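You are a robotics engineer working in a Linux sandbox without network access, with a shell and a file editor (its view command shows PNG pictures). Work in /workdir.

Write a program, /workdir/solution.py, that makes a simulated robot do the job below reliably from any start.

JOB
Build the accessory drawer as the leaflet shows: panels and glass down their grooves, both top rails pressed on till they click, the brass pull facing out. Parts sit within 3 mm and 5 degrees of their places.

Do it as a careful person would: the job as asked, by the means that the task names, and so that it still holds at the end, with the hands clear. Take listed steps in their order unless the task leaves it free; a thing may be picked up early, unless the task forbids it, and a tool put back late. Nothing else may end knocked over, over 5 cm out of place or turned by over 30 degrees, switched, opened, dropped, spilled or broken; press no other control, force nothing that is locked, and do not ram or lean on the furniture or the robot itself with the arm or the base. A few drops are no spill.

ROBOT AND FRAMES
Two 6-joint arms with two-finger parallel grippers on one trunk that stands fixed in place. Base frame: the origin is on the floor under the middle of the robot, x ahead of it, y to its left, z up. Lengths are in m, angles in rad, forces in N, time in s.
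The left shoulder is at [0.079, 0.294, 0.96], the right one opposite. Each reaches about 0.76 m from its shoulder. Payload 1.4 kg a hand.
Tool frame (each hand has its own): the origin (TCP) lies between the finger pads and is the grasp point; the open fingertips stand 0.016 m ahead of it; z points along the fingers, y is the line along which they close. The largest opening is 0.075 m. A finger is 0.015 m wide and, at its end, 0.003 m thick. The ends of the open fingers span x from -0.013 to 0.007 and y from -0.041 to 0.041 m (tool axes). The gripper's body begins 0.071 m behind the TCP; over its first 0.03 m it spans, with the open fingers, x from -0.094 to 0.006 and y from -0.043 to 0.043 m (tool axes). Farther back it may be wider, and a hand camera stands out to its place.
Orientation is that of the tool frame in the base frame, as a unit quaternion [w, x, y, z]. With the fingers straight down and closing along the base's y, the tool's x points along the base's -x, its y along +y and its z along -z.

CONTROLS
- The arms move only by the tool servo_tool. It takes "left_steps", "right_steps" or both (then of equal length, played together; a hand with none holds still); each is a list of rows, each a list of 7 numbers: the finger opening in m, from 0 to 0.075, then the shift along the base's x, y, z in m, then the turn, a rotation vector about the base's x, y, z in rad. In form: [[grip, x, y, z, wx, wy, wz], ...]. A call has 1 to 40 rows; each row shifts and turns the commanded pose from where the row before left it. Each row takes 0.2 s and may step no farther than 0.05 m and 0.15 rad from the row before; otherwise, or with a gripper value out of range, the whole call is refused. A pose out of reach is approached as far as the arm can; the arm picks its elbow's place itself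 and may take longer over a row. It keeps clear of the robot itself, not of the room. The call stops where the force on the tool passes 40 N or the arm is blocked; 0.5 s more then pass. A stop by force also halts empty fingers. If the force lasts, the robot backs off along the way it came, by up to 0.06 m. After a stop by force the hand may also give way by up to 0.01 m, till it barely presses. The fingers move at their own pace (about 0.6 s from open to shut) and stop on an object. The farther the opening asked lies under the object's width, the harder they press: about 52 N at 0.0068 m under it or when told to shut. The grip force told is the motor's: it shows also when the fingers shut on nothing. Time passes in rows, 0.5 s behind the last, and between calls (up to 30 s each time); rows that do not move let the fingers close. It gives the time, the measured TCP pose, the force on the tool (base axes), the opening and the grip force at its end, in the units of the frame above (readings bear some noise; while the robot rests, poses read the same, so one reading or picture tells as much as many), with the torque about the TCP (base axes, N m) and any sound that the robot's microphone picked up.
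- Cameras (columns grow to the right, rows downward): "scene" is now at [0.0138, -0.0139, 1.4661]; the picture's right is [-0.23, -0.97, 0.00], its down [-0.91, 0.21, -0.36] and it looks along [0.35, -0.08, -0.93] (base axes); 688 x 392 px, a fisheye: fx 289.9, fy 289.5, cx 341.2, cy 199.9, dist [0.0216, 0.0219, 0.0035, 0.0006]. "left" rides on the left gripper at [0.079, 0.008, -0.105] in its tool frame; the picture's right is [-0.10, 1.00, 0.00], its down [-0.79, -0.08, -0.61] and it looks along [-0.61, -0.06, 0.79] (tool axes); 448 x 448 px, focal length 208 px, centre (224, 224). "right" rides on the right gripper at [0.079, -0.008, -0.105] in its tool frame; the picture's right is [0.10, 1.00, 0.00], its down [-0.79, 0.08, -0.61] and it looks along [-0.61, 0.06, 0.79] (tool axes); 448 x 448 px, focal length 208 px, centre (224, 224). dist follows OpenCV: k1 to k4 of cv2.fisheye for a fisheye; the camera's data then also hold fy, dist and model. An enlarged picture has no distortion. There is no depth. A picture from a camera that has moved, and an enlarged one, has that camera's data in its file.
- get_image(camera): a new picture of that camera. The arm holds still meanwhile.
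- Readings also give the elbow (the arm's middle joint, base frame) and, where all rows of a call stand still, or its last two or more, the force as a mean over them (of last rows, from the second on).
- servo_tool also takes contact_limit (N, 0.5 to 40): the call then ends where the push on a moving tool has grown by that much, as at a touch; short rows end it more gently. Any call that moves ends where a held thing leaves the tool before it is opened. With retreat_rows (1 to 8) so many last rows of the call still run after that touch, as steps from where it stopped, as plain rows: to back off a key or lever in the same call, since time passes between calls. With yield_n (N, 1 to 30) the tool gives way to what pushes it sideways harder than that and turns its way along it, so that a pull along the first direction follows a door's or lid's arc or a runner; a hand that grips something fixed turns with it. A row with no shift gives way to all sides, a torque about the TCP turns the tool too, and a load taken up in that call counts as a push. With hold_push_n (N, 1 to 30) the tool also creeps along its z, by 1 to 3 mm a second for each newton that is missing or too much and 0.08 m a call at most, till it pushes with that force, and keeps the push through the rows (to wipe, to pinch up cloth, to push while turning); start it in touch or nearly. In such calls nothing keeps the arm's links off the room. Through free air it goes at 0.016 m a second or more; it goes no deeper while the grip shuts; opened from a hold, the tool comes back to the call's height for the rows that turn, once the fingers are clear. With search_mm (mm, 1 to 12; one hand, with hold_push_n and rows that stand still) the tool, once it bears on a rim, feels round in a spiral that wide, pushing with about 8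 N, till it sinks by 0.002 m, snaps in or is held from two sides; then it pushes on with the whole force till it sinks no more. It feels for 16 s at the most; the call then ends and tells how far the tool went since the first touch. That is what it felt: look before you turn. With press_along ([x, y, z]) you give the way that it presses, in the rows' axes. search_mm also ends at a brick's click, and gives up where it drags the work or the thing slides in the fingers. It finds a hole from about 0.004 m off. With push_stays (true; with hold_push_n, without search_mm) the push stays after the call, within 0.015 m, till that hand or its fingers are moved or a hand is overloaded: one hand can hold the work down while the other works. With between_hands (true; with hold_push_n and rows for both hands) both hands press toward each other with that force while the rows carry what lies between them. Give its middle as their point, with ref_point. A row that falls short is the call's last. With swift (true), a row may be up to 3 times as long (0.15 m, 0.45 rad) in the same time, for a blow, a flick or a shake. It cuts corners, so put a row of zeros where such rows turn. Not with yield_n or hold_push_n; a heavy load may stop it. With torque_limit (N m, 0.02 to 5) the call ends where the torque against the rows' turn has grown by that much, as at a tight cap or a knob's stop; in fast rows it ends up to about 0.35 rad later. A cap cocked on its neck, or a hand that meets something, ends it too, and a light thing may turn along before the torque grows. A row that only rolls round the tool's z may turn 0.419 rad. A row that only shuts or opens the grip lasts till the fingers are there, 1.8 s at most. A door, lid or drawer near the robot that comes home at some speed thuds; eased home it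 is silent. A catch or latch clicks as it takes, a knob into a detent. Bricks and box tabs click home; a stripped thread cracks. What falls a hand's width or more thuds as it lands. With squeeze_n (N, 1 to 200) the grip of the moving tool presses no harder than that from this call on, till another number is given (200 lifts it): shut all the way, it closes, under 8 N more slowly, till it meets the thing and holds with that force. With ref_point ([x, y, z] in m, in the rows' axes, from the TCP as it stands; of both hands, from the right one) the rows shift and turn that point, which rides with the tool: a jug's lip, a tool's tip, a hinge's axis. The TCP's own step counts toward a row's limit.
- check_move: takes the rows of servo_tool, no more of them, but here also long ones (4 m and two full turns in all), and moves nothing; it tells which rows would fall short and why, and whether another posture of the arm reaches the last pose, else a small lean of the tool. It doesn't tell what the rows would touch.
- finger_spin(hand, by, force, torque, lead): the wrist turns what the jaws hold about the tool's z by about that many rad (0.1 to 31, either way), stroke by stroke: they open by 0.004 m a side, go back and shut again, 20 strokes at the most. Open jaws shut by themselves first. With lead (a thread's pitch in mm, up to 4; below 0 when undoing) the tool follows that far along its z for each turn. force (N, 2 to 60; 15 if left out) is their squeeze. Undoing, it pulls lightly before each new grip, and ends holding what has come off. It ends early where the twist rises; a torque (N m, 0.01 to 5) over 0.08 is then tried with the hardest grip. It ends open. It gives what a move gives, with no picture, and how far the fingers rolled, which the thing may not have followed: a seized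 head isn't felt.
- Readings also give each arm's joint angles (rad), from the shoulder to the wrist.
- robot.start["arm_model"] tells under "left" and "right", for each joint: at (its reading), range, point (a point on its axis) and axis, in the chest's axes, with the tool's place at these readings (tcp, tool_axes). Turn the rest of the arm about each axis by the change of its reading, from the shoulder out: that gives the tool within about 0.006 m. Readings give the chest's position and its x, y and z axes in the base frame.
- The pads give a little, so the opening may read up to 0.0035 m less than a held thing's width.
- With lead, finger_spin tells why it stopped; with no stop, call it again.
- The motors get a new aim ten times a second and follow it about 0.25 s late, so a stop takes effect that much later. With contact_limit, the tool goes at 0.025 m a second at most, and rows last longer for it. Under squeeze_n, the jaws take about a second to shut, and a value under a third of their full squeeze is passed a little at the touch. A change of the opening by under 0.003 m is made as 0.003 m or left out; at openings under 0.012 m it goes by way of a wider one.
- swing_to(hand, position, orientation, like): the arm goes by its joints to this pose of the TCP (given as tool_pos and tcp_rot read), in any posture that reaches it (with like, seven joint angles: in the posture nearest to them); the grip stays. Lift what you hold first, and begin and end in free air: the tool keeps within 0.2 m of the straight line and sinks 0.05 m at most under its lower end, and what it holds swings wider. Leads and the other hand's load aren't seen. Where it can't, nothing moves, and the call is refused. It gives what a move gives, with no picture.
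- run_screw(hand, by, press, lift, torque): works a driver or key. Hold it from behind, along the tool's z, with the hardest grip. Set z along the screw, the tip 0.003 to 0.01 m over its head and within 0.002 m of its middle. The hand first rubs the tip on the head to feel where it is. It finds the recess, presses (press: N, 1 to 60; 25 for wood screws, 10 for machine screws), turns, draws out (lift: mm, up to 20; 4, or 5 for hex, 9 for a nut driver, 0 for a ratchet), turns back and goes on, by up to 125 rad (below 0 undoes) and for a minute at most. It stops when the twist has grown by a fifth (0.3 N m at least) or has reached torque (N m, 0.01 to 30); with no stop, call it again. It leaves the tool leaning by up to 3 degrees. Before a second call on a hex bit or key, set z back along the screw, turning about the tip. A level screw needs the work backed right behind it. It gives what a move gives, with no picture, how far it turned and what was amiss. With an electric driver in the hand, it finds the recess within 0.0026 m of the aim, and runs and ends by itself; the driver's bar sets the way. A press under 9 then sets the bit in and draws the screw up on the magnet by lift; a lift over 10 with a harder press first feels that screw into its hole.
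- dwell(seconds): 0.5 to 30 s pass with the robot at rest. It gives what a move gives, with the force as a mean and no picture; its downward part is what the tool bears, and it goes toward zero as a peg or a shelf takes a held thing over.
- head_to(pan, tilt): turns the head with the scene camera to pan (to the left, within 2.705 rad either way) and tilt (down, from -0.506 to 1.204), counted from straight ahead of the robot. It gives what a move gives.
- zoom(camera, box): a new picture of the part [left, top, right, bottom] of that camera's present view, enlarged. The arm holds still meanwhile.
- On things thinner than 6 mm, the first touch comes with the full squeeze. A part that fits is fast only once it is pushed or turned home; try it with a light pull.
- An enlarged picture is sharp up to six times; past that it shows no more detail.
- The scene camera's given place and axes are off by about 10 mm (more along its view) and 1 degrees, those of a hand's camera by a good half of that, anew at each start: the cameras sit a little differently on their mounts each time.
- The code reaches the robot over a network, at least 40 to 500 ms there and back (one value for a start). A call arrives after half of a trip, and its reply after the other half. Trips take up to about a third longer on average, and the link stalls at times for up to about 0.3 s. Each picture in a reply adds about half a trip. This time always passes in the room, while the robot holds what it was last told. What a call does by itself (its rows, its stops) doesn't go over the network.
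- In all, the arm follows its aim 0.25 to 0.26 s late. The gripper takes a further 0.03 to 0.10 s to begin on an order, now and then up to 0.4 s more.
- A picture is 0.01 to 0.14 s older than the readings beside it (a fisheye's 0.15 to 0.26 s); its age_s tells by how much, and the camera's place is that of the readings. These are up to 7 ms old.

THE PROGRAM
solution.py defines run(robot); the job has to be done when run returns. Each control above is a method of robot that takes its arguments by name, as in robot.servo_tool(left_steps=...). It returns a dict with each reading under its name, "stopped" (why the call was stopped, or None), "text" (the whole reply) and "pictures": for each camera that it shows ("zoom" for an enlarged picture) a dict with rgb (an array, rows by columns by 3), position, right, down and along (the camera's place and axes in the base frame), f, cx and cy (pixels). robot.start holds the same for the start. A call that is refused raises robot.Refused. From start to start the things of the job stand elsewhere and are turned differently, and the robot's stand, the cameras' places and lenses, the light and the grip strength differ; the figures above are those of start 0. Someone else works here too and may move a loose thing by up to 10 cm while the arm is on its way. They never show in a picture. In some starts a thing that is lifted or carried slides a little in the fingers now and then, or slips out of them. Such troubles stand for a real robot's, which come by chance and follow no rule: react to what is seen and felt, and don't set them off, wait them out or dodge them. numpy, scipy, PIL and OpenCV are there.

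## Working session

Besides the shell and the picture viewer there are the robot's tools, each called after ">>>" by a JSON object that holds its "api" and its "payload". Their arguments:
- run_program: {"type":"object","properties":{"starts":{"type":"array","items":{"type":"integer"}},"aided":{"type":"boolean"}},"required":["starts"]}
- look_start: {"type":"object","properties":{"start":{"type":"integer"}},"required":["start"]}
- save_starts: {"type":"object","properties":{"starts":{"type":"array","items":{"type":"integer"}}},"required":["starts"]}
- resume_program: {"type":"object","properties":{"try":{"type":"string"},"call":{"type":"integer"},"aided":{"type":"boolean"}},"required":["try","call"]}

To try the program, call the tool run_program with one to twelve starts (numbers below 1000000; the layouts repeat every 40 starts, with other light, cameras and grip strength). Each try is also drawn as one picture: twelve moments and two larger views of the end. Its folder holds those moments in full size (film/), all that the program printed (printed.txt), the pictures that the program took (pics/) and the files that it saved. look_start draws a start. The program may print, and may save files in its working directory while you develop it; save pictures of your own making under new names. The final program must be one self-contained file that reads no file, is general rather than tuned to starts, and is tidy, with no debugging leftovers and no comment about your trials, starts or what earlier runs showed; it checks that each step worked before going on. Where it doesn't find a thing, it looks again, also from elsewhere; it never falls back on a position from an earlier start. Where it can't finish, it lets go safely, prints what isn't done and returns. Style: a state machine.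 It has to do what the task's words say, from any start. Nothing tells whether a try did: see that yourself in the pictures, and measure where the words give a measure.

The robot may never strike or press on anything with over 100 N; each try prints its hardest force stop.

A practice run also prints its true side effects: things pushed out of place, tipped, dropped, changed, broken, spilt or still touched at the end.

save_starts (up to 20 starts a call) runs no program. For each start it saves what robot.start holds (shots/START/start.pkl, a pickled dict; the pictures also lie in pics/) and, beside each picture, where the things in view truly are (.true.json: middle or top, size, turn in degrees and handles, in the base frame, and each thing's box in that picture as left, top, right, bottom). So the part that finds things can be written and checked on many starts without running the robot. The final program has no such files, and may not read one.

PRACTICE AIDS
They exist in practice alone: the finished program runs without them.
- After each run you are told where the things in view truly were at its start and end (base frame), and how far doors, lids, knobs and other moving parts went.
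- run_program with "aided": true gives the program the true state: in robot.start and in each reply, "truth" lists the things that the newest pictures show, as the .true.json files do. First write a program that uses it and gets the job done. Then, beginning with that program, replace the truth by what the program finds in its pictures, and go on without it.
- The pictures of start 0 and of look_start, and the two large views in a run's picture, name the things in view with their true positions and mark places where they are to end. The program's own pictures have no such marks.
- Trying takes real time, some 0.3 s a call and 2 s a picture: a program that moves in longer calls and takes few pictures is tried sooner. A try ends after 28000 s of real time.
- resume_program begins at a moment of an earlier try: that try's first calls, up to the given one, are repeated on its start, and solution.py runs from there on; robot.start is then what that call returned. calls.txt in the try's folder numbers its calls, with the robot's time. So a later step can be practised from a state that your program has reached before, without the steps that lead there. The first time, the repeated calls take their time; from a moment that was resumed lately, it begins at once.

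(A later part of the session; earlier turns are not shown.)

```bash
cd /workdir && cat src/d_world.py
```

```text
# ---------------------------------------------------------------- what is known of the scene

HALF_TURN = spot(0, 0, 0, 180)


class Drawer(Body):
    name = 'drawer floor'
    doubt = DOUBT = spread([0, 0, 1.5], [5, 5, 0])
    DEPTH = 0.037
    fallen = False

    def __init__(self):
        super().__init__(drawer_shape())
        self.failures = []


class Part(Body):
    """A loose part, and the seats in the drawer that it may take.

    DOUBT: how well its pose is known when it is first seen.
    TILTS: yaw, pitch and roll in which it may rest, in degrees.
    RESTS: rolls in which it may be laid down, upright first, each with a cost.
    DEPTH: how far the fingers reach down beside it.
    ENTRY: its height over the seat when the guides begin to take it.
    PLAY: how far off it may be then, lengthwise and across.
    SURE: the share of its edges that must show for it to count as found.
    """
    TURNS = [np.eye(4), HALF_TURN]
    RESTS = [(0, 0)]
    CLICKS = False
    SURE = 0.7
    rack = None
    fallen = False

    def __init__(self, name, shape, seats):
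        super().__init__(shape)
        self.name, self.seats = name, seats
        self.ends = shape.half * [[-1, 0, -1], [1, 0, -1]]
        self.half_lying = shape.half
        self.found = False
        self.done = False
        self.failures = []

    @property
    def doubt(self):
        return self.DOUBT

    def lying_at(self, place, last):
        """Poses in which the part may lie at this place (x, y, yaw) after it left the pose `last`, and their doubt."""
        return self.tilted(flat_pose(*place, BOARD_TOP + self.half_lying[2])), self.DOUBT

    def lookalikes(self):
        """Other poses with nearly the same outline, which must not be taken for the present one."""
        return []

    def cues(self, plan):
        """What marks the part on a plan besides its outline, and where."""
        return 0, []

    def colour_suits(self, view):
        return 1

    def offset_from(self, frame):
        """How far the two ends of the part's underside are from where they would be in that pose."""
        return apply(inv(frame) @ self.world, self.ends) - self.ends

    def in_guides(self, frame, entry):
        """Whether the part is on its way down to that pose from the height `entry` over it, or there."""
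        offset = self.offset_from(frame)
        return abs(offset[:, :2]).max() < 0.004 and -0.004 < offset[:, 2].max() < entry - 0.004

    def guided_doubt(self):
        """How the part may lie in its guides."""
        length, _, height = self.shape.half / MM
        return spread(np.array([0.3 / height, 1.5 / length, 0.3 / length]) / DEG, [0.4, 0.3, 2.5])

    def slide_doubt(self):
        """How the part may have slid between the fingers that hold it."""
        to_own = twist_map(self.local)
        return to_own @ spread([0, 5, 0], [4, 0, 0.3 * self.DEPTH / MM]) @ to_own.T

    def end_boxes(self):
        box = block(-0.03, 0.03, -0.02, 0.02, -0.04, min(2 * self.shape.half[2], 0.075))
        return [apply(self.world, box + end) for end in self.ends]

    def tilted(self, frame):
        turns = Rotation.from_euler('ZYX', self.TILTS, degrees=True).as_matrix()
        return [pose(rot_z(yaw_of(frame)) @ turn, frame[:3, 3]) for turn in turns]

    def resting(self, roll):
        """The part's pose when it touches a level plane, rolled by so many degrees."""
        frame = pose(rot_x(roll * DEG))
        return raised(frame, -apply(frame, self.shape.hull)[:, 2].min())

    def failures_here(self):
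        return [task for task in self.failures if near(task.origin, self.world, 360, 30)]


class Panel(Part):
    DOUBT = spread([2, 0.3, 1.5], [6, 4, 0.5])
    DROPPED = spread([7, 3, 3], 6)
    TILTS = [(0, 0, 0), (0, 0, 6), (0, 0, -6)]
    DEPTH, ENTRY, PLAY = 0.03, 0.072, np.array([1.0, 0.8]) * MM
    SURE = 0.6
    UPRIGHT = np.cos(16 * DEG)

    def __init__(self, name, shape, seats, rack):
        super().__init__(name, shape, seats)
        self.rack = rack
        self.half_lying = np.array([shape.half[0], shape.half[2], 0.011])

    @property
    def fallen(self):
        return self.found and self.world[2, 2] < self.UPRIGHT

    @property
    def doubt(self):
        return self.DROPPED if self.fallen or self.parent else self.DOUBT

    def cues(self, plan):
        cue = plan.tint_map(GREEN) if self.shape.clear else (plan.colour.min(2) / 60 - 1.8).clip(0, 1)
        return cue, list(product(self.shape.half[0] / MM * np.array([-0.85, -0.3, 0.3, 0.85]), (-20, 20)))

    def tilted(self, frame):
        if frame[2, 2] > self.UPRIGHT:
            return super().tilted(frame)
        return [frame @ pose(rot_x(roll * DEG)) for roll in (0, 18, -18, 36, -36)]

    def lying_at(self, place, last):
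        """A panel topples with its top edge away from where its lower edge was."""
        frame = flat_pose(*place, BOARD_TOP + 0.018)
        side = np.copysign(1, apply(inv(frame) @ last, self.ends)[:, 1].mean())
        return self.tilted(frame @ pose(rot_x(side * 90 * DEG))), self.DROPPED

    def lookalikes(self):
        return [self.world @ pose(rot_y(np.pi))] if self.shape.clear and self.world[2, 2] < self.UPRIGHT else []


class Rail(Part):
    DOUBT = spread([12, 3, 2], [5, 5, 5])
    TILTS = [(0, 0, 0), (0, 5, 0), (0, -5, 0), (0, 0, 28), (0, 0, -28), (0, 0, 90)]
    RESTS = [(0, 0), (48, 20)]
    DEPTH, ENTRY, PLAY = 0.011, 0.009, np.array([0.6, 0.6]) * MM
    CLICKS = True

    def cues(self, plan):
        return plan.hole_map(), [(x, 0) for x in HOLES]


class Pull(Part):
    DOUBT = spread([7, 3, 5], [4, 4, 4])
    TILTS = [(yaw, 0, roll) for yaw in (0, 180) for roll in (4, 16, 32, 90, -90, 180)]
    RESTS = [(16, 0), (38, 2), (-22, 2), (105, 25), (-108, 25)]
    DEPTH, ENTRY, PLAY = 0.012, 0.0144, np.array([1.2, 0.7]) * MM
    TURNS = [np.eye(4)]
    SURE = 0.45

    @staticmethod
    def brassy(colours):
        """Brass is a deeper yellow than wood, unless it glints."""
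        red, green, blue = np.moveaxis(colours + 10, -1, 0)
        return np.maximum(np.log(green / blue * np.sqrt(green / red)) / 0.25 - 1.1, (green - 230) / 20).clip(0, 1)

    def cues(self, plan):
        return self.brassy(plan.colour), [(-15, 0), (15, 0)]

    def lookalikes(self):
        return [self.world @ HALF_TURN]

    def colour_suits(self, view):
        pixels = view.project(apply(self.world, 0.7 * self.shape.hull[None]))[0]
        return min(1, 0.4 + self.brassy(sample(view.image, pixels)).mean())


def drawer_parts():
    """The parts in the leaflet's order."""
    level = FLOOR_TOP + PANEL_HALF
    sides = [spot(x, 0, level, 90) for x in (139, -139)]
    rails = [spot(x, 0, POST_TOP + 6, 90) for x in (139, -139)]
    return [Panel('back panel', panel_shape(133), [spot(0, 99, level)], spot(280, 0, PANEL_HALF, 90)),
            Panel('first side panel', panel_shape(93), sides, spot(-215, 30, PANEL_HALF, 90)),
            Panel('second side panel', panel_shape(93), sides, spot(-280, 30, PANEL_HALF, 90)),
            Panel('glass pane', glass_shape(), [spot(0, -99, level)], spot(215, 0, PANEL_HALF, 90)),
            Rail('first top rail', rail_shape(), rails),
            Rail('second top rail', rail_shape(), rails),
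            Pull('brass pull', pull_shape(), [spot(0, -105.9, level + PANEL_HALF - 11.4)])]


class World:
    """Takes pictures, and keeps the poses of the hands and of all things up to date."""
    AREA = ((0.16, 0.8), (-0.8, 0.65))

    def __init__(self, robot):
        self.robot = robot
        self.arms = [Arm(name, robot.start) for name in HANDS]
        self.head = Body()
        self.board = Body(board_shape())
        self.drawer = Drawer()
        self.parts = drawer_parts()
        self.glass = self.parts[3]
        self.table = Body(table_shape())
        self.trunk = Body(trunk_shape())
        self.backdrop = Body(backdrop_shape(), self.board)
        self.clicks = 0

    @property
    def things(self):
        return [self.board, self.drawer] + [part for part in self.parts if part.found]

    @property
    def to_do(self):
        return [part for part in self.parts if not part.done]

    def other(self, arm):
        return self.arms[1 - self.arms.index(arm)]

    def obstacles(self, *apart):
        return [self.table, self.trunk, self.backdrop] + [t for t in self.things if not any(t.rides_on(b) for b in apart)]

    def free_seats(self, part):
        return [seat for seat in part.seats
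                if not any(other.done and near(other.local, seat, 360, 10) for other in self.parts)]

    def listen(self, reply):
        self.clicks += any(word in str(reply.get('heard')) for word in ('snap', 'click'))
        return reply

    def update(self, reading):
        self.listen(reading)
        for arm in self.arms:
            arm.update(reading)

    # pictures

    def zoom(self, name, box):
        return self.listen(self.robot.zoom(camera=name, box=[int(v) for v in box]))['pictures']['zoom']

    def close_view(self, points, arm=None):
        """An enlarged picture of these points, from the head or from a hand."""
        name, camera = (arm.name, arm.camera) if arm else ('scene', self.head)
        lens = self.robot.start['pictures'][name]
        size = np.array(lens['rgb'].shape[1::-1])
        pixels = np.clip(to_pixels(lens, apply(inv(camera.world), points)), 0, size)
        low, high = pixels.min(0), pixels.max(0)
        half = int(np.clip((high - low).max() / 2 + 6, 40, size.min() / 2))
        middle = np.clip((low + high) // 2, half, size - half)
        return View(self.zoom(name, np.r_[middle - half, middle + half]), camera)

    def hand_views(self, arm, thing=None):
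        """The hand camera's picture, and an enlarged one if they are meant to show the small pull."""
        views = [View(self.listen(self.robot.get_image(camera=arm.name))['pictures'][arm.name], arm.camera)]
        if isinstance(thing, Pull):
            views.append(self.close_view(apply(thing.world, 1.8 * thing.shape.box), arm))
        return views

    def overview(self):
        return [View(self.zoom('scene', (x, 100, x + 175, 275)), self.head) for x in (130, 260, 390)]

    # fitting

    def fit(self, views, bodies, unknowns):
        return Fit(views, bodies, unknowns, self.things + [body for arm in self.arms for body in arm.bodies])

    def best_pose(self, body, frames, doubt, views):
        """Fit the body from each of these poses and keep the best, in doubt the first; returns its support."""
        results = []
        for enough in (-np.inf, 0.75):
            for frame in frames:
                body.expect(frame, doubt)
                support = self.fit(views, [body], [body]).search(enough).support()
                merit = support + 0.03 * (not results) - 0.1 * (body.world[2, 2] < 0.5)
                results.append((merit, support, frame, (body.local, body.cov)))
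            _, support, frame, state = max(results, key=lambda result: result[0])
            frames = [frame] if support < 0.75 else []
        body.expect(*state)
        return support

    def resting_pose(self, part, frames, doubt, views):
        """Fit the part, and slide it along the line of sight until it rests on something; returns its support."""
        support = self.best_pose(part, frames, doubt, views)
        if isinstance(part, Pull) and support < 0.65 and part.colour_suits(views[0]) > 0.7:
            self.best_pose(part, [part.world] + part.tilted(part.world), doubt, views)
        if part.lookalikes():
            support = self.best_pose(part, [part.world] + part.lookalikes(), doubt / 9, views)
        sight = (part.world - views[0].camera.world)[:3, 3]
        steps = np.arange(-25, 15, 0.25)[:, None] * MM * sight / norm(sight)
        if isinstance(part, Panel):
            gaps = np.minimum(clearance(part.hull + steps[:, None], [self.table] + self.marks()) + MM, 0)
        else:
            gaps = clearance(part.hull + steps[:, None], self.obstacles(part))
        misfit = abs(gaps) + 0.15 * norm(steps)
        part.local = shift(*steps[misfit.argmin()]) @ part.local
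        sunk = isinstance(part, Panel) and misfit.min() > 1.5 * MM
        return support * (0.5 if sunk else part.colour_suits(views[0]))

    def observe(self, views, marks, thing=None, doubts=None):
        """Fit the thing, and the hands that took the pictures, against the marks.

        Each has a narrow doubt, and a wide one for when the narrow one explains little.
        Returns how well the thing shows, and how well the marks show to the camera that sees them worst.
        """
        cameras = [view.camera for view in views]
        arms = [arm for arm in self.arms if arm.camera in cameras]
        unknowns = {arm.hand: (arm.hand.cov, arm.hand.cov + 4 * arm.DRIFT) for arm in arms}
        if self.head in cameras:
            unknowns[self.drawer] = self.drawer.DOUBT / 30, self.drawer.DOUBT / 4
        if thing:
            unknowns[thing] = doubts
        starts, results = [body.local for body in unknowns], []
        for wide in (0, 1):
            for (body, choice), start in zip(unknowns.items(), starts):
                body.expect(start, choice[wide])
            fit = self.fit(views, marks + [thing] * bool(thing and thing not in marks), list(unknowns)).search(0.8 if len(views) > 2 else 0.9)
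            shows = (fit.support(thing and [thing]),
                     min(fit.support(marks, [view for view in views if view.camera is camera]) for camera in cameras))
            results.append((fit.support() - 0.04 * wide, shows, [dict(vars(body)) for body in unknowns]))
            if min(shows) > 0.72:
                break
        _, shows, states = max(results, key=lambda result: result[0])
        for body, state in zip(unknowns, states):
            vars(body).update(state)
        for arm in arms:
            arm.learn() if shows[1] > 0.45 else arm.predict()
        return shows

    # finding things

    def calibrate_hand(self, arm):
        """Find how the hand's camera sits on its mount, from the outline of the fingers."""
        view = View(self.zoom(arm.name, (110, 130, 340, 360)), arm.camera)
        if Fit([view], arm.fingers, [arm.camera], [arm.hand]).search().support() < 0.7:
            arm.camera.expect(arm.camera.prior, arm.camera.prior_cov)
            return False
        arm.camera.loosen(spread(0.02, 0.1))
        return True

    def find_board(self, views):
        """The board lies level, so it also tells how the head camera sits."""
        self.head.expect(told_pose(views[0].lens), spread(1, [8, 8, 14]))
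        plan = Plan(views, BOARD_TOP, self.AREA, 6 * MM)
        mat = plan.tint_map(-AMBER), list(product((-410, -370, 370, 410), (-130, 0, 130)))
        for place in plan.find((437.5, 167.5), -AMBER, np.arange(-110, -69) * DEG, 3, *mat):
            self.head.local = self.head.prior
            self.board.expect(flat_pose(*place), spread([0, 0, 2], [20, 20, 0]))
            if Fit(views, [self.board], [self.head, self.board], []).search().support() > 0.52:
                return True
        return False

    def find_drawer(self, views):
        yaw = yaw_of(self.drawer.world)
        plan = Plan(views, BOARD_TOP + 0.01, self.AREA, 5 * MM)
        frames = [flat_pose(*place) for place in plan.find((150, 110), -DARK, yaw + np.arange(-90, 90, 2) * DEG, 4)]
        return self.best_pose(self.drawer, frames + [self.drawer.world], spread([0, 0, 3], [9, 9, 0]), views) > 0.5

    def tell_front(self):
        """The glass has the narrower grooves."""
        frame = self.drawer.world
        views = [self.close_view(apply(frame, block(x - 15, x + 15, y - 15, y + 15, 0, PIN_TOP) * MM))
                 for x in (-139, 139) for y in (-99, 99)]
        supports = [self.best_pose(self.drawer, [frame @ turn], self.drawer.DOUBT / 80, views) for turn in Part.TURNS]
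        self.drawer.local = frame @ Part.TURNS[np.argmax(supports)]
        return np.ptp(supports) > 0.02

    def guesses(self, part, views):
        """Sets of poses in which the part might rest, each with a doubt: as it was or in a seat below, in its rack, elsewhere."""
        last, half = part.world, part.half_lying
        if part.found:
            seats = [self.drawer.world @ seat for seat in self.free_seats(part)]
            yield [last] + part.tilted(last) + [seat for seat in seats if norm((seat - last)[:2, 3]) < 0.015], part.doubt
        if part.rack is not None:
            rack = self.board.world @ part.rack
            yield part.tilted(rack), part.DOUBT
            yield [rack @ shift(along) for along in (0, 0.02, -0.02)], part.DROPPED
        plan = Plan(views, BOARD_TOP + 2 * half[2], self.AREA, 2.5 * MM)
        standing = [ground.blocks[1:] for ground in (self.board, self.drawer, self.backdrop)]
        others = [other.blocks for other in self.parts if other.found and other is not part]
        plan.blank(views[0].camera.world[:3, 3], np.concatenate(standing + others))
        tint = -DARK if part.shape.tint is None else part.shape.tint
        for place in plan.find(half[:2] / MM, tint, np.arange(0, np.pi, 2 * MM / half[0]), 4, *part.cues(plan)):
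            yield part.lying_at(place, last)

    def find_part(self, part, views, arm=None):
        """Look closely at each place where the part might be; places where it was sought in vain count less."""
        part.attach(None)
        best = (-np.inf, part.local)
        for rank, (frames, doubt) in enumerate(self.guesses(part, views)):
            support = self.resting_pose(part, frames, doubt, [self.close_view(apply(frames[0], part.shape.box), arm)])
            merit = support - 0.15 * len(part.failures_here()) - 0.04 * rank
            if support > part.SURE and merit > best[0]:
                best = merit, part.local
            if merit > max(part.SURE + 0.1, 0.6) + 0.17 * bool(part.failures):
                break
        part.found, part.local = best[0] > -np.inf, best[1]
        return part.found

    def survey(self):
        """Find the board, the drawer and the panels, which together fix the head camera's place."""
        views = self.overview()
        if not (self.find_board(views) and self.find_drawer(views)):
            return False
        level = [self.drawer] + [part for part in self.to_do if isinstance(part, Panel) and self.find_part(part, views)]
        for thing in level:
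            thing.loosen(spread([0, 0, 0.5], [4, 4, 0]))
        fit = self.fit(views, [self.board] + level, [self.head, self.board] + level).refine()
        return fit.support([self.board]) > 0.58 and (self.parts[0].done or self.tell_front())

    def follow_drawer(self, views):
        drawer, last = self.drawer, self.drawer.local
        if self.best_pose(drawer, [last], drawer.DOUBT, views) > 0.8 or self.find_drawer(views):
            return True
        drawer.local = last
        return False

    def follow_board(self, views):
        self.board.expect(self.board.local, spread([0, 0, 0.2], [1, 1, 0]))
        return self.fit(views, [self.board], [self.board]).refine(1.0).support() > 0.5

    def refresh(self):
        """Follow what has moved, and search for what is missing; returns whether the drawer and the board are seen."""
        views = self.overview()
        if not (self.follow_drawer(views) and self.follow_board(views)):
            return False
        for part in self.to_do:
            self.find_part(part, views)
        return True

    # looking closely

    def marks(self, thing=None):
        """What stands fast, to place the hands by; the thing looked at counts only if it is held."""
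        fast = [self.board, self.drawer] + [part for part in self.parts if part.done]
        return [mark for mark in fast if mark is not thing] + [thing] * bool(thing and thing.parent)

    def locate(self, arm):
        """Place the hand by its own picture; returns how well the marks show."""
        return self.observe(self.hand_views(arm), self.marks())[1]

    def glance(self, arm, thing, doubt):
        """Place the hand and the thing by the hand's own picture; returns how well the thing shows."""
        return self.observe(self.hand_views(arm, thing), self.marks(thing), thing, (doubt, doubt))[0]

    def examine(self, arm, thing):
        """A first look from the hand at the thing that it is to take; returns how well that shows."""
        if isinstance(thing, Panel) and (thing.failures or thing.fallen or thing.parent):
            views = self.hand_views(arm) + [self.close_view(thing.box)]
            shows = self.observe(views, self.marks(thing), thing, (thing.DROPPED / 2, 2 * thing.DROPPED))[0]
            if thing.lookalikes() and not thing.parent:
                shows = self.best_pose(thing, [thing.world] + thing.lookalikes(), thing.DROPPED / 50, views)
            return shows
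        if not isinstance(thing, Pull):
            return self.glance(arm, thing, thing.DOUBT / 2)
        whole, close = self.hand_views(arm, thing)
        self.observe([whole], self.marks())
        return self.resting_pose(thing, [thing.world] + thing.tilted(thing.world), thing.DOUBT, [close])

    def see_load(self, arm):
        """Find how the part lies in the hand; returns how well it and the marks show."""
        part = arm.load
        views = self.hand_views(arm, part) + [self.close_view(np.vstack([part.box, self.drawer.box]))]
        pinched = spread(0.7, 0.6)
        return self.observe(views, self.marks(part), part, [pinched + part.slide_doubt() * k for k in (0.05, 1)])

    def confirm(self, part, arms):
        """Whether the part, seen by all cameras, suits its believed pose better than a reversed or tipped one."""
        believed = part.local
        views = [self.close_view(apply(part.world, 1.8 * part.shape.box), arm) for arm in [None] + arms]
        rolls = [0] if part.parent else [0, 20, -20]
        frames = [believed @ turn @ pose(rot_x(roll * DEG)) for roll, turn in product(rolls, Part.TURNS)]
        self.best_pose(part, frames, part.DOUBT / 9, views)
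        return near(believed, part.local, 6, 3)

    def compare(self, task, watcher, doubt=None):
        """Place the part against its goal, from the head and from a watching hand.

        Without a doubt given, the part is taken to be in its guides. Returns how well all shows.
        """
        part, holder = task.thing, task.thing.parent
        wide = spread(1, 3) + (part.slide_doubt() if holder else 0)
        if doubt is None:
            lifted = to_twist(inv(task.over_goal(0)) @ part.world) * [0, 1, 0, 0, 0, 1]
            part.parent, part.local, doubt = task.base, task.goal @ from_twist(lifted), part.guided_doubt()
        boxes, marks, views = part.end_boxes(), [task.base], []
        if isinstance(part, Pull):
            boxes, marks = [np.vstack(boxes)] + self.glass.end_boxes(), [task.base, self.glass]
            views = [self.close_view(boxes[0], task.arm)]
            task.arm.loosen(spread(0.3, np.sqrt(doubt[5, 5]) / MM))
        views += [self.close_view(np.vstack(boxes))] + [self.close_view(box, watcher) for box in boxes]
        shows = self.observe(views, marks, part, (doubt, wide))
        part.attach(holder)
        return min(shows)
```

```bash
cd /workdir && cat src/f_plan.py
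```

```text
# ---------------------------------------------------------------- planning

def pinches():
    """Tool poses with the fingertips at the origin, and a cost for how they lean."""
    return [(spot(0, 0, 6 * abs(np.sin(lean * DEG)), flip) @ pose(tool_turn(0, lean * DEG)) @ spot(0, 0, -16),
             (lean / 25) ** 2) for lean, flip in product(range(-28, 50, 7), (0, 180))]


class Grasps:
    """Tool poses in a thing's frame: as the fingers come to it, and once they have shut on it."""
    SPAN = {Panel: 60, Rail: 90, Pull: 15}
    STYLES = {  # height of the fingertips in mm, roll and skew against the part in degrees, cost
        Panel: [(6, 0, 0, 0)],
        Rail: [(-4.2, 0, 0, 0), (-1, 0, 0, 3), (2.3, 0, 0, 10), (-4.2, 0, 25, 6), (-4.2, 0, -25, 6)],
        Pull: [(-2.5, 0, 0, 0), (-1, 0, 0, 0.5), (-1, -5, 0, 2), (1, -5, 0, 5)]}

    def __init__(self, rows, gape):
        self.take, self.hold, self.width, self.cost = map(np.array, zip(*rows))
        self.opening = self.width + gape

    def like(self, frame, task):
        """Which grasps, on a thing in this pose, turn the hand much as in that transfer."""
        return ((frame @ self.take) * (task.origin @ task.take))[:, :3, :3].sum((1, 2)) > 1 + 2 * np.cos(18 * DEG)

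    @classmethod
    def of_part(cls, part):
        span, rows = cls.SPAN[type(part)], []
        for tool, cost in pinches():
            for along, (tips, roll, skew, extra) in product(range(-span, span + 1, 15), cls.STYLES[type(part)]):
                rows.append((spot(along, 0, tips, skew) @ pose(rot_x(roll * DEG)) @ tool, spot(along, 0, tips) @ tool,
                             2 * part.shape.half[1], cost + extra + (along / min(35, 0.7 * span)) ** 2))
            for along in (0, 30, -30) * isinstance(part, Rail):
                on_its_side = pose(rot_x(-90 * DEG)) @ spot(along, 0, 0) @ tool
                rows.append((on_its_side, on_its_side, 2 * part.shape.half[2], cost + 8 + abs(along) / 30))
        for roll, heading in product(range(0, 360, 6), (90, -90) * isinstance(part, Pull)):
            endwise = pose(rot_x(roll * DEG) @ tool_turn(heading * DEG, 0)) @ spot(0, 0, -12)
            rows.append((endwise, endwise, 2 * part.shape.half[0], 8))
        return cls(rows, 0.024 if isinstance(part, Panel) else 0.015)

    @classmethod
    def across(cls, panel):
        """From a face, with the fingers on the two long edges."""
        length, thickness, height = panel.shape.half / MM
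        rows = []
        for (tool, cost), face, along, (under, extra) in product(
                pinches(), (90, -90), np.linspace(10 - length, length - 10, 15), ((6, 0), (2.5, 1), (-0.3, 3))):
            hold = pose(rot_x(face * DEG)) @ spot(along, 0, -thickness - under) @ tool
            rows.append((hold, hold, 2 * height * MM, cost + extra + (along / 60) ** 2))
        return cls(rows, 0.012)

    @classmethod
    def behind(cls, panel, way):
        """With the fingers at one end, to push the panel along its length."""
        length, thickness, _ = panel.shape.half / MM
        return cls([(*(pose(rot_x(face * DEG)) @ spot(-way * (length + gap), 0, tips - thickness) @ tool for gap in (24, 8)), 0.03, cost)
                    for (tool, cost), face, tips in product(pinches(), (90, -90), (-4, 0.5))], 0)

    @classmethod
    def at_ends(cls, panel):
        holds = [(pose(rot_y(end * DEG)) @ shift(z=panel.shape.half[0] - panel.DEPTH) @ tool, cost)
                 for end in (90, -90) for tool, cost in pinches()]
        return cls([(hold, hold, 2 * panel.shape.half[1], cost) for hold, cost in holds], 0.03)

    @classmethod
    def of_drawer(cls, with_back):
        places = [(spot(x, y, 60, yaw), 0.022) for x in (-139, 139) for y in (-99, 99) for yaw in (0, 90)]
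        places += [(spot(x, 99, 60), 0.008) for x in (-70, 0, 70)] * with_back
        return cls([(place @ tool, place @ tool, width, cost) for place, width in places for tool, cost in pinches()], 0.02)


class Transfer:
    """One hand takes a thing with one grasp to a goal on the drawer or on the board, or else to the other hand."""

    def __init__(self, thing, arm, grasps, index, base=None, goal=None, entry=0.0):
        self.thing, self.arm, self.index, self.base, self.goal, self.entry = thing, arm, index, base, goal, entry
        self.origin = thing.world
        self.along_fingers = thing.fallen or thing.parent is not None
        self.setbacks, self.lookouts, self.giver = 0, [], None
        self.take, self.hold = grasps.take[index], grasps.hold[index]
        self.width, self.opening = grasps.width[index], min(grasps.opening[index], WIDEST)

    def over_thing(self, height):
        return drawn_back(self.thing.world @ self.take, height, self.along_fingers)

    def over_goal(self, height):
        return raised(self.base.world @ self.goal, height)

    def turn_back(self, board):
        """Make the part's rack, or the place that it came from, the goal."""
        self.base, self.goal, self.entry = board, self.thing.rack, RACK_TOP * MM
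        if self.goal is None:
            self.goal, self.entry = inv(board.world) @ self.origin, 0.0

    @property
    def entered(self):
        return self.base is not None and self.thing.in_guides(self.over_goal(0), self.entry)

    @property
    def gripped(self):
        return max(self.width - 3.5 * MM, self.width / 4) < self.arm.opening < self.width + 1.5 * MM


class Push(Transfer):
    """The fingers shove the thing to its goal without shutting on it."""


class Planner:
    """Chooses hands, grasps and places from what the arms can reach."""
    EXTRA_MOVE, HOPELESS = 5.0, 60.0
    WALLS = Shape([block(-150, 150, -110, 110, 0, POST_TOP + 12)])

    def __init__(self, world):
        self.world = world
        self.grasps = {part: Grasps.of_part(part) for part in world.parts}
        self.picks = {}

    def crowding(self, arm, tools, openings, obstacles):
        """A cost that grows as the gripper nears the obstacles."""
        cost = np.zeros(len(tools))
        for opening in np.unique(openings):
            hull, same = arm.hull(opening), openings == opening
            free = clearance(apply(tools[same], hull), obstacles, 0.08 * np.maximum(-hull[:, 2] - 0.01, 0), 0.02)
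            tips = np.vstack([hull[hull[:, 2] > 0] + np.array([x, y, 0]) * MM for x in (-5, 5) for y in (-3, 3)])
            tight = clearance(apply(tools[same], tips), obstacles, 0, 0.01) < -2 * MM
            cramped = (0.03 - clearance(apply(tools[same], hull), [self.world.trunk], 0, 0.03)) / 0.005
            cost[same] = np.where(free > -0.5 * MM, 2.0 * tight + cramped ** 2 + np.maximum(1.5 - free / MM, 0), np.inf)
        return cost

    def access_costs(self, part, arm, frame, holds, *apart, grasps=None):
        """Cost of having the hand at each of these grasps while the part rests in this pose."""
        grasps, tools = grasps or self.grasps[part], frame @ holds
        cost = arm.strain(tools) + np.minimum(arm.strain(drawn_back(tools, 0.04, part.fallen)), 30) / 2
        usable = np.isfinite(cost)
        others = self.world.obstacles(part, *apart)
        cost[usable] += self.crowding(arm, tools[usable], grasps.opening[usable], others + [Body(part.shape, None, frame)])
        cost[usable] += self.crowding(arm, tools[usable], grasps.width[usable], others)
        return cost

    @staticmethod
    def discouragement(part, arm, grasps):
        """What grasps cost more because such ones failed where the part now lies."""
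        return 3 * sum(grasps.like(part.world, task) for task in part.failures_here() if task.arm is arm) ** 2

    def pick_costs(self, part, arm, *apart):
        """Cost of taking the part where it lies, with each grasp."""
        if (part, arm, apart) not in self.picks:
            grasps = self.grasps[part]
            access = self.access_costs(part, arm, part.world, grasps.take, *apart) if part.found else 0
            self.picks[part, arm, apart] = grasps.cost + access + self.discouragement(part, arm, grasps)
        return self.picks[part, arm, apart]

    def least_pick(self, part, *apart):
        return min(self.pick_costs(part, arm, *apart).min(initial=self.HOPELESS) for arm in self.world.arms)

    def hindered(self, part, drawers):
        """For each pose of the drawer, whether its walls would be in the way of all good grasps on the part."""
        grasps, drawer = self.grasps[part], self.world.drawer
        limit = self.least_pick(part, drawer) + self.EXTRA_MOVE
        hands = np.array([apply(part.world @ grasps.take[k], arm.hull(grasps.opening[k])[::5]) for arm in self.world.arms
                          for k in np.flatnonzero(self.pick_costs(part, arm, drawer) < limit)] or [part.hull])
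        walls = [[Body(self.WALLS, None, frame)] for frame in drawers]
        return np.array([clearance(part.hull, wall, 0, 0.1) < 0.09 and clearance(hands, wall).max() < 0.008 for wall in walls])

    def teeters(self, part):
        """Whether the part hangs over the board's edge, from where it may topple."""
        board = self.world.board
        return isinstance(part, Pull) and (abs(inv(board.world) @ part.world)[:2, 3] > board.shape.half[:2]).any()

    def seat_costs(self, part, arm, seat, drawers):
        """Cost of each grasp for setting the part into this seat, for each pose of the drawer."""
        world, grasps = self.world, self.grasps[part]
        around = [Body(world.drawer.shape), Body(part.shape, None, seat)]
        around += [Body(other.shape, None, place) for other in world.parts[:world.parts.index(part)] for place in other.seats]
        usable = np.isfinite(self.crowding(arm, seat @ grasps.hold, grasps.opening, around))
        tools = drawers[:, None] @ (seat @ grasps.hold[usable])
        cost = np.full((len(drawers), len(usable)), np.inf)
        cost[:, usable] = arm.strain(tools) + arm.strain(raised(tools, part.ENTRY + 0.016))
        return cost + 2 * np.maximum(grasps.cost - 3, 0)

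    def effort(self, part, seat, drawers):
        """Least cost of seating the part, at once or after a change of grasp, for each pose of the drawer."""
        best = np.full(len(drawers), self.HOPELESS)
        for arm, turn in product(self.world.arms, part.TURNS):
            picks = self.grasps[part].cost if part.fallen else self.pick_costs(part, arm, self.world.drawer)
            if np.isfinite(picks).any():
                seats = self.seat_costs(part, arm, seat @ turn, drawers)
                best = np.minimum(best, (picks + seats).min(1))
                if not isinstance(part, Panel):
                    best = np.minimum(best, picks.min() + self.EXTRA_MOVE + (self.grasps[part].cost + seats).min(1))
        return best

    def shared_efforts(self, part, drawers):
        """For each free seat that the part may take, the effort for it and for its twin."""
        seats = self.world.free_seats(part)
        twins = [other for other in self.world.to_do if other.seats is part.seats and other is not part]
        return np.array([self.effort(part, seat, drawers) + sum(self.effort(twin, rest, drawers) for twin in twins)
                         for seat, rest in zip(seats, seats[::-1])])

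    def to_seat(self, part, seats):
        """The cheapest transfer of the part to one of these seats, after its cost."""
        drawer, best = self.world.drawer, (np.inf, None)
        for arm, seat in product(self.world.arms, seats):
            cost = self.pick_costs(part, arm) + self.seat_costs(part, arm, seat, drawer.world[None])[0]
            if cost.min() < best[0]:
                best = cost.min(), Transfer(part, arm, self.grasps[part], cost.argmin(), drawer, seat, part.ENTRY)
        return best

    def free_places(self, part):
        """Level poses on the board at which the part would lie clear of everything."""
        world, half = self.world, part.shape.half
        places = np.array([spot(side * x, y, 0, yaw) for side in (-1, 1) for x in range(230, 420, 30)
                           for y in range(-135, 136, 30) for yaw in range(0, 360, 30)])
        length, width = half[:2] / MM + [12, 22]
        outline = points_along([((-length, y, 4), (length, y, 4)) for y in np.linspace(-width, width, 13)], 5)[0]
        spots = abs(apply(places, outline))
        places = places[(spots[..., 0].min(1) > 0.195) & (spots.max(1) < [0.45, 0.18, 1]).all(1)]
        return places[clearance(apply(world.board.world @ places, outline), world.obstacles(part)) > 0]

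    def to_board(self, part, seats, drawer):
        """The best transfer to a free place from which the part is easy to seat, after its cost."""
        world, grasps, best = self.world, self.grasps[part], (np.inf, None)
        places = self.free_places(part)
        uprights = world.board.world @ places @ part.resting(part.RESTS[0][0])
        for arm in world.arms:
            later = grasps.cost + np.min([self.seat_costs(part, arm, seat @ turn, drawer[None])[0]
                                          for seat, turn in product(seats, part.TURNS)], 0).clip(0, 20)
            onward = (later + arm.strain(uprights[:, None] @ grasps.hold)).min(1) + norm((uprights - part.world)[:, :3, 3])
            for roll, extra in part.RESTS[:3] if part.world[2, 2] > -0.5 else part.RESTS:
                picks, goals = self.pick_costs(part, arm) + extra + self.EXTRA_MOVE, places @ part.resting(roll)
                rough = onward + (picks + arm.strain((world.board.world @ goals)[:, None] @ grasps.hold)).min(1)
                for k in np.argsort(rough)[:min(8, np.isfinite(rough).sum())]:
                    now = picks + self.access_costs(part, arm, world.board.world @ goals[k], grasps.hold)
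                    cost = now.min() + (later + self.access_costs(part, arm, uprights[k], grasps.hold)).min()
                    if cost < best[0]:
                        best = cost, Transfer(part, arm, grasps, now.argmin(), world.board, goals[k])
        return best

    def cheapest(self, kind, panel, grasps, costs_for, *goal):
        """The cheapest transfer of this kind for either hand, after its cost; grasps that failed here cost more."""
        options = []
        for arm in self.world.arms:
            cost = grasps.cost + costs_for(arm) + self.discouragement(panel, arm, grasps)
            options.append((cost.min(), kind(panel, arm, grasps, cost.argmin(), *goal)))
        return min(options, key=lambda option: option[0])

    def pick_up(self, panel):
        """Ways to take up a lying panel, or to push it out to where the fingers have room, each after its cost."""
        world, across = self.world, Grasps.across(panel)

        def access(grasps, frame):
            return lambda arm: self.access_costs(panel, arm, frame, grasps.take, grasps=grasps)

        yield self.cheapest(Transfer, panel, across, access(across, panel.world))
        for way in (1, -1):
            behind = Grasps.behind(panel, way)
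            for distance in np.arange(0.02, 0.11, 0.015):
                frame = panel.world @ shift(way * distance)
                goal = inv(world.board.world) @ frame
                gaps = clearance(apply(np.array([frame, panel.world]), panel.shape.hull), world.obstacles(panel))
                if gaps[0] < min(gaps[1], 0) - 3 * MM or abs(goal[1, 3]) > 0.11:
                    break
                later = min((across.cost + access(across, frame)(arm)).min() for arm in world.arms)
                cost, push = self.cheapest(Push, panel, behind, lambda arm: sum(access(behind, at)(arm) for at in (panel.world, frame)) / 2,
                                           world.board, goal)
                yield cost + later + self.EXTRA_MOVE + 20 * distance, push

    def next_holds(self, held):
        """Transfers with which the free hand could go on with a held panel, each after its cost."""
        world, panel, arm = self.world, held.thing, self.world.other(held.arm)
        grasps, options = self.grasps[panel], []
        for seat, turn in product(world.free_seats(panel), panel.TURNS):
            cost = grasps.cost + self.seat_costs(panel, arm, seat @ turn, world.drawer.world[None])[0]
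            options += [(cost[k], Transfer(panel, arm, grasps, k, world.drawer, seat @ turn, panel.ENTRY)) for k in np.argsort(cost)[:25]]
        if not held.giver:
            ends = Grasps.at_ends(panel)
            options += [(cost + 2 * self.EXTRA_MOVE, Transfer(panel, arm, ends, k)) for k, cost in enumerate(ends.cost)]
        return [(cost, task) for cost, task in options if cost < self.HOPELESS
                and clearance(apply(task.over_thing(0), arm.hull(task.opening)), held.arm.bodies[:4]) > 0.015]

    def handovers(self, held):
        """Poses in which to hold the panel out, each with the other hand's transfer, the best first."""
        world, panel, giver, taker = self.world, held.thing, held.arm, self.world.other(held.arm)
        angles = list(product(range(0, 360, 20), range(-60, 61, 20), range(0, 360, 20)))
        turns = np.array([pose(turn) for turn in Rotation.from_euler('ZYX', angles, degrees=True).as_matrix()])
        frames = np.concatenate([shift(*place) @ turns for place in product((0.36, 0.44, 0.52), (-0.08, 0, 0.08), (0.94, 1.01))])
        frames = frames[giver.strain(frames @ inv(panel.local)) < 4]
        gives, options = frames @ inv(panel.local), self.next_holds(held)
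        effort = giver.strain(gives) + 10 * norm((frames - world.board.world)[:, :3, 3])
        costs = np.array([cost + effort + taker.strain(frames @ task.take) + taker.strain(frames @ task.take @ shift(z=-0.07))
                          for cost, task in options]).ravel()
        for index in np.argsort(costs)[:min(400, np.isfinite(costs).sum())]:
            task, k = options[index // len(frames)][1], index % len(frames)
            tools = {giver: gives[k], taker: frames[k] @ task.take @ shift(z=-0.035)}
            giving, taking = (arm.posed(arm.solve(tool)) for arm, tool in tools.items())
            points = np.vstack([body.hull for body in giving[:4] + giving[5:] + taking[:4] + taking[5:]] + [apply(frames[k], panel.shape.hull)])
            if (all(arm.elbow_is_out(tool) for arm, tool in tools.items()) and clearance(points, world.obstacles(panel)) > 0.04
                    and clearance(np.vstack([body.hull for body in taking]), giving) > 0.025):
                task.giver = held
                yield gives[k], task

    def drawer_paths(self):
        """Ways to slide the drawer between the racks and to turn it there, in the board's frame."""
        start = inv(self.world.board.world) @ self.world.drawer.world
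        for y, way in product((25, 0, -25, -50), (1, -1)):
            middle = spot(0, y, 0, yaw_of(start) / DEG)
            shares = np.linspace(0, 1, int(norm((middle - start)[:3, 3]) / 0.015) + 2)
            yield np.array([between(start, middle, share) for share in shares]
                           + [middle @ spot(0, 0, 0, way * turn) for turn in range(6, 181, 6)])

    def best_drawer_path(self):
        """The path after which the rest of the job is easiest, and the loose parts in its way."""
        world, best = self.world, (np.inf, None, [])
        paths = list(self.drawer_paths())
        firsts = {id(part.seats): part for part in world.to_do[::-1]}.values()
        efforts = sum(self.shared_efforts(part, world.board.world @ np.concatenate(paths)).min(0) for part in firsts)
        outline = Shape([block(-158, 158, -118, 118, 4, 5)]).hull
        loose = [part for part in world.to_do if part.found and not isinstance(part, Panel) and len(part.failures) < 3]
        for path, effort in zip(paths, np.split(efforts, np.cumsum([len(path) for path in paths]))):
            spots, steps = apply(world.board.world @ path, outline), np.arange(len(path))
            free = clearance(spots, world.obstacles(world.drawer, *loose))
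            blocked = np.cumsum(free < min(free[0], 0)) > 0
            met = [(np.cumsum(clearance(spots, [part]) < 0.005) * steps > 0)
                   | self.hindered(part, world.board.world @ path) | self.teeters(part) for part in loose]
            clearing = sum(hit * (self.EXTRA_MOVE + self.least_pick(part) - self.least_pick(part, world.drawer))
                           for part, hit in zip(loose, met))
            cost = np.where(blocked, np.inf, effort + clearing + self.EXTRA_MOVE * (steps > 0) + 0.15 * steps)
            end = cost.argmin()
            if cost[end] < best[0]:
                best = cost[end], path[:end + 1], [part for part, hit in zip(loose, met) if hit[end]]
        return best[1:]

    def drag_along(self, path):
        """The transfer that takes the drawer farthest along the path."""
        world, options = self.world, []
        grasps = Grasps.of_drawer(world.parts[0].done)
        for arm in world.arms:
            tools = (world.board.world @ path)[:, None] @ grasps.hold
            strain = np.maximum.accumulate(arm.strain(tools) + arm.strain(raised(tools, 0.05)) / 2)
            usable = np.flatnonzero(strain[1] < 6)
            usable = usable[np.isfinite(self.crowding(arm, tools[0, usable], grasps.opening[usable], world.obstacles()))]
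            failed = sum((grasps.like(world.drawer.world, task) for task in world.drawer.failures), 0 * grasps.cost)
            for k in usable:
                free = clearance(apply(tools[:, k], arm.hull(grasps.opening[k])), world.obstacles(world.drawer))
                count = np.cumprod((strain[:, k] < 6) & (free > min(0.012, free[0] - MM))).sum()
                if count > 1:
                    cost = grasps.cost[k] + 3 * failed[k] ** 2 + strain[count - 1, k] - count + self.EXTRA_MOVE * (count < len(path))
                    options.append((cost, Transfer(world.drawer, arm, grasps, k, world.board, path[:count])))
        return min(options, key=lambda option: option[0])[1] if options else None

    def next_transfer(self):
        """What to move next, or None if there is no way."""
        world, self.picks = self.world, {}
        part, drawer = world.to_do[0], world.drawer.world
        for seat, turn in product(world.free_seats(part), part.TURNS):
            if part.in_guides(drawer @ seat @ turn, part.ENTRY):
                return self.to_seat(part, [seat @ turn])[1]
        efforts = self.shared_efforts(part, drawer[None])[:, 0]
        if part is world.parts[0] or max(efforts.min(), self.least_pick(part) * (not part.fallen)) > 2 * self.EXTRA_MOVE:
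            path, in_the_way = self.best_drawer_path()
            if in_the_way:
                transfer = self.to_board(in_the_way[0], in_the_way[0].seats, world.board.world @ path[-1])[1]
            else:
                transfer = self.drag_along(path) if len(path) > 1 else None
            if transfer:
                return transfer
        seat = world.free_seats(part)[efforts.argmin()]
        options = [self.to_seat(part, seat @ part.TURNS)]
        if options[0][0] > self.EXTRA_MOVE and not isinstance(part, Panel):
            options.append(self.to_board(part, [seat], drawer))
        if options[0][0] > 4 * self.EXTRA_MOVE and part.fallen:
            options += self.pick_up(part)
        return min(options, key=lambda option: option[0])[1]

    def lookouts(self, transfer):
        """Poses from which the free hand sees the part's ends meet their guides, the best first."""
        world, worker, part = self.world, transfer.arm, transfer.thing
        arm, head = world.other(worker), world.head.world[:3, 3]
        frames = [transfer.over_goal(height) for height in (transfer.entry, 0, transfer.entry + 0.05)]
        busy = [worker.posed(worker.within_reach(frame @ transfer.hold)) for frame in frames]
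        ends = apply(frames[0], part.ends)
        around = np.vstack([block(-15, 15, -15, 15, -35, 25) * MM + end for end in ends])

        def sight(eye, bodies):
            rays = (ends - eye) / norm(ends - eye)[:, None]
            seen = ~ray_hits(eye, ends, np.concatenate([body.planes for body in bodies]), 1.0, -0.008)
            return seen[:, None, None] * (np.eye(3) - rays[:, :, None] * rays[:, None])

        options = []
        for heading, dip, distance, aside, roll in product(range(0, 360, 15), (12, 22, 32, 42, 52),
                                                           (0.25, 0.3, 0.37, 0.45, 0.55), (0, 20, -20), (0, 60, -60)):
            way = tool_turn(heading * DEG, (90 - dip) * DEG)[:, 2]
            turn = rot(roll * DEG * way) @ tool_turn((heading + aside) * DEG, (75 - dip) * DEG)
            eye = ends.mean(0) - distance * way
            tool = pose(turn, eye - turn @ arm.camera.local[:3, 3])
            strain, seen = arm.strain(tool), apply(inv(tool @ arm.camera.local), ends)
            if strain < 3 and (abs(seen[:, :2]) < 0.9 * seen[:, 2:]).all() and arm.elbow_is_out(tool):
                bodies = arm.posed(arm.solve(tool))
                sights = sight(head, busy[0] + bodies) + sight(eye, busy[0] + bodies[2:4]) * 0.5 / distance + 0.05 * np.eye(3)
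                broadside = abs(frames[0][:2, 1] @ rot_z(heading * DEG)[:2, 0])
                blur = np.sqrt(np.trace(inv(sights), axis1=1, axis2=2)).sum()
                awkward = 0.1 * strain + (distance < 0.3) + 0.5 * bool(aside) + bool(roll)
                behind_arm = ray_hits(eye, around, np.concatenate([link.planes for link in bodies[4:6]])).mean()
                used = sum(near(tool, other, 30, 90) for other in transfer.lookouts)
                options.append((blur + 1.5 * abs(broadside - 0.8) + awkward + 15 * behind_arm + 2 * used, tool, bodies))
        others = sum(busy, worker.bodies) + [Body(part.shape, None, frame) for frame in frames] + world.obstacles()
        cramped = []
        for _, tool, bodies in sorted(options, key=lambda option: option[0]):
            free = clearance(np.vstack([body.hull for body in bodies[:4] + bodies[5:]]), others)
            if free > 0.045:
                yield tool
            elif free > 0.03:
                cramped.append(tool)
        yield from cramped
```

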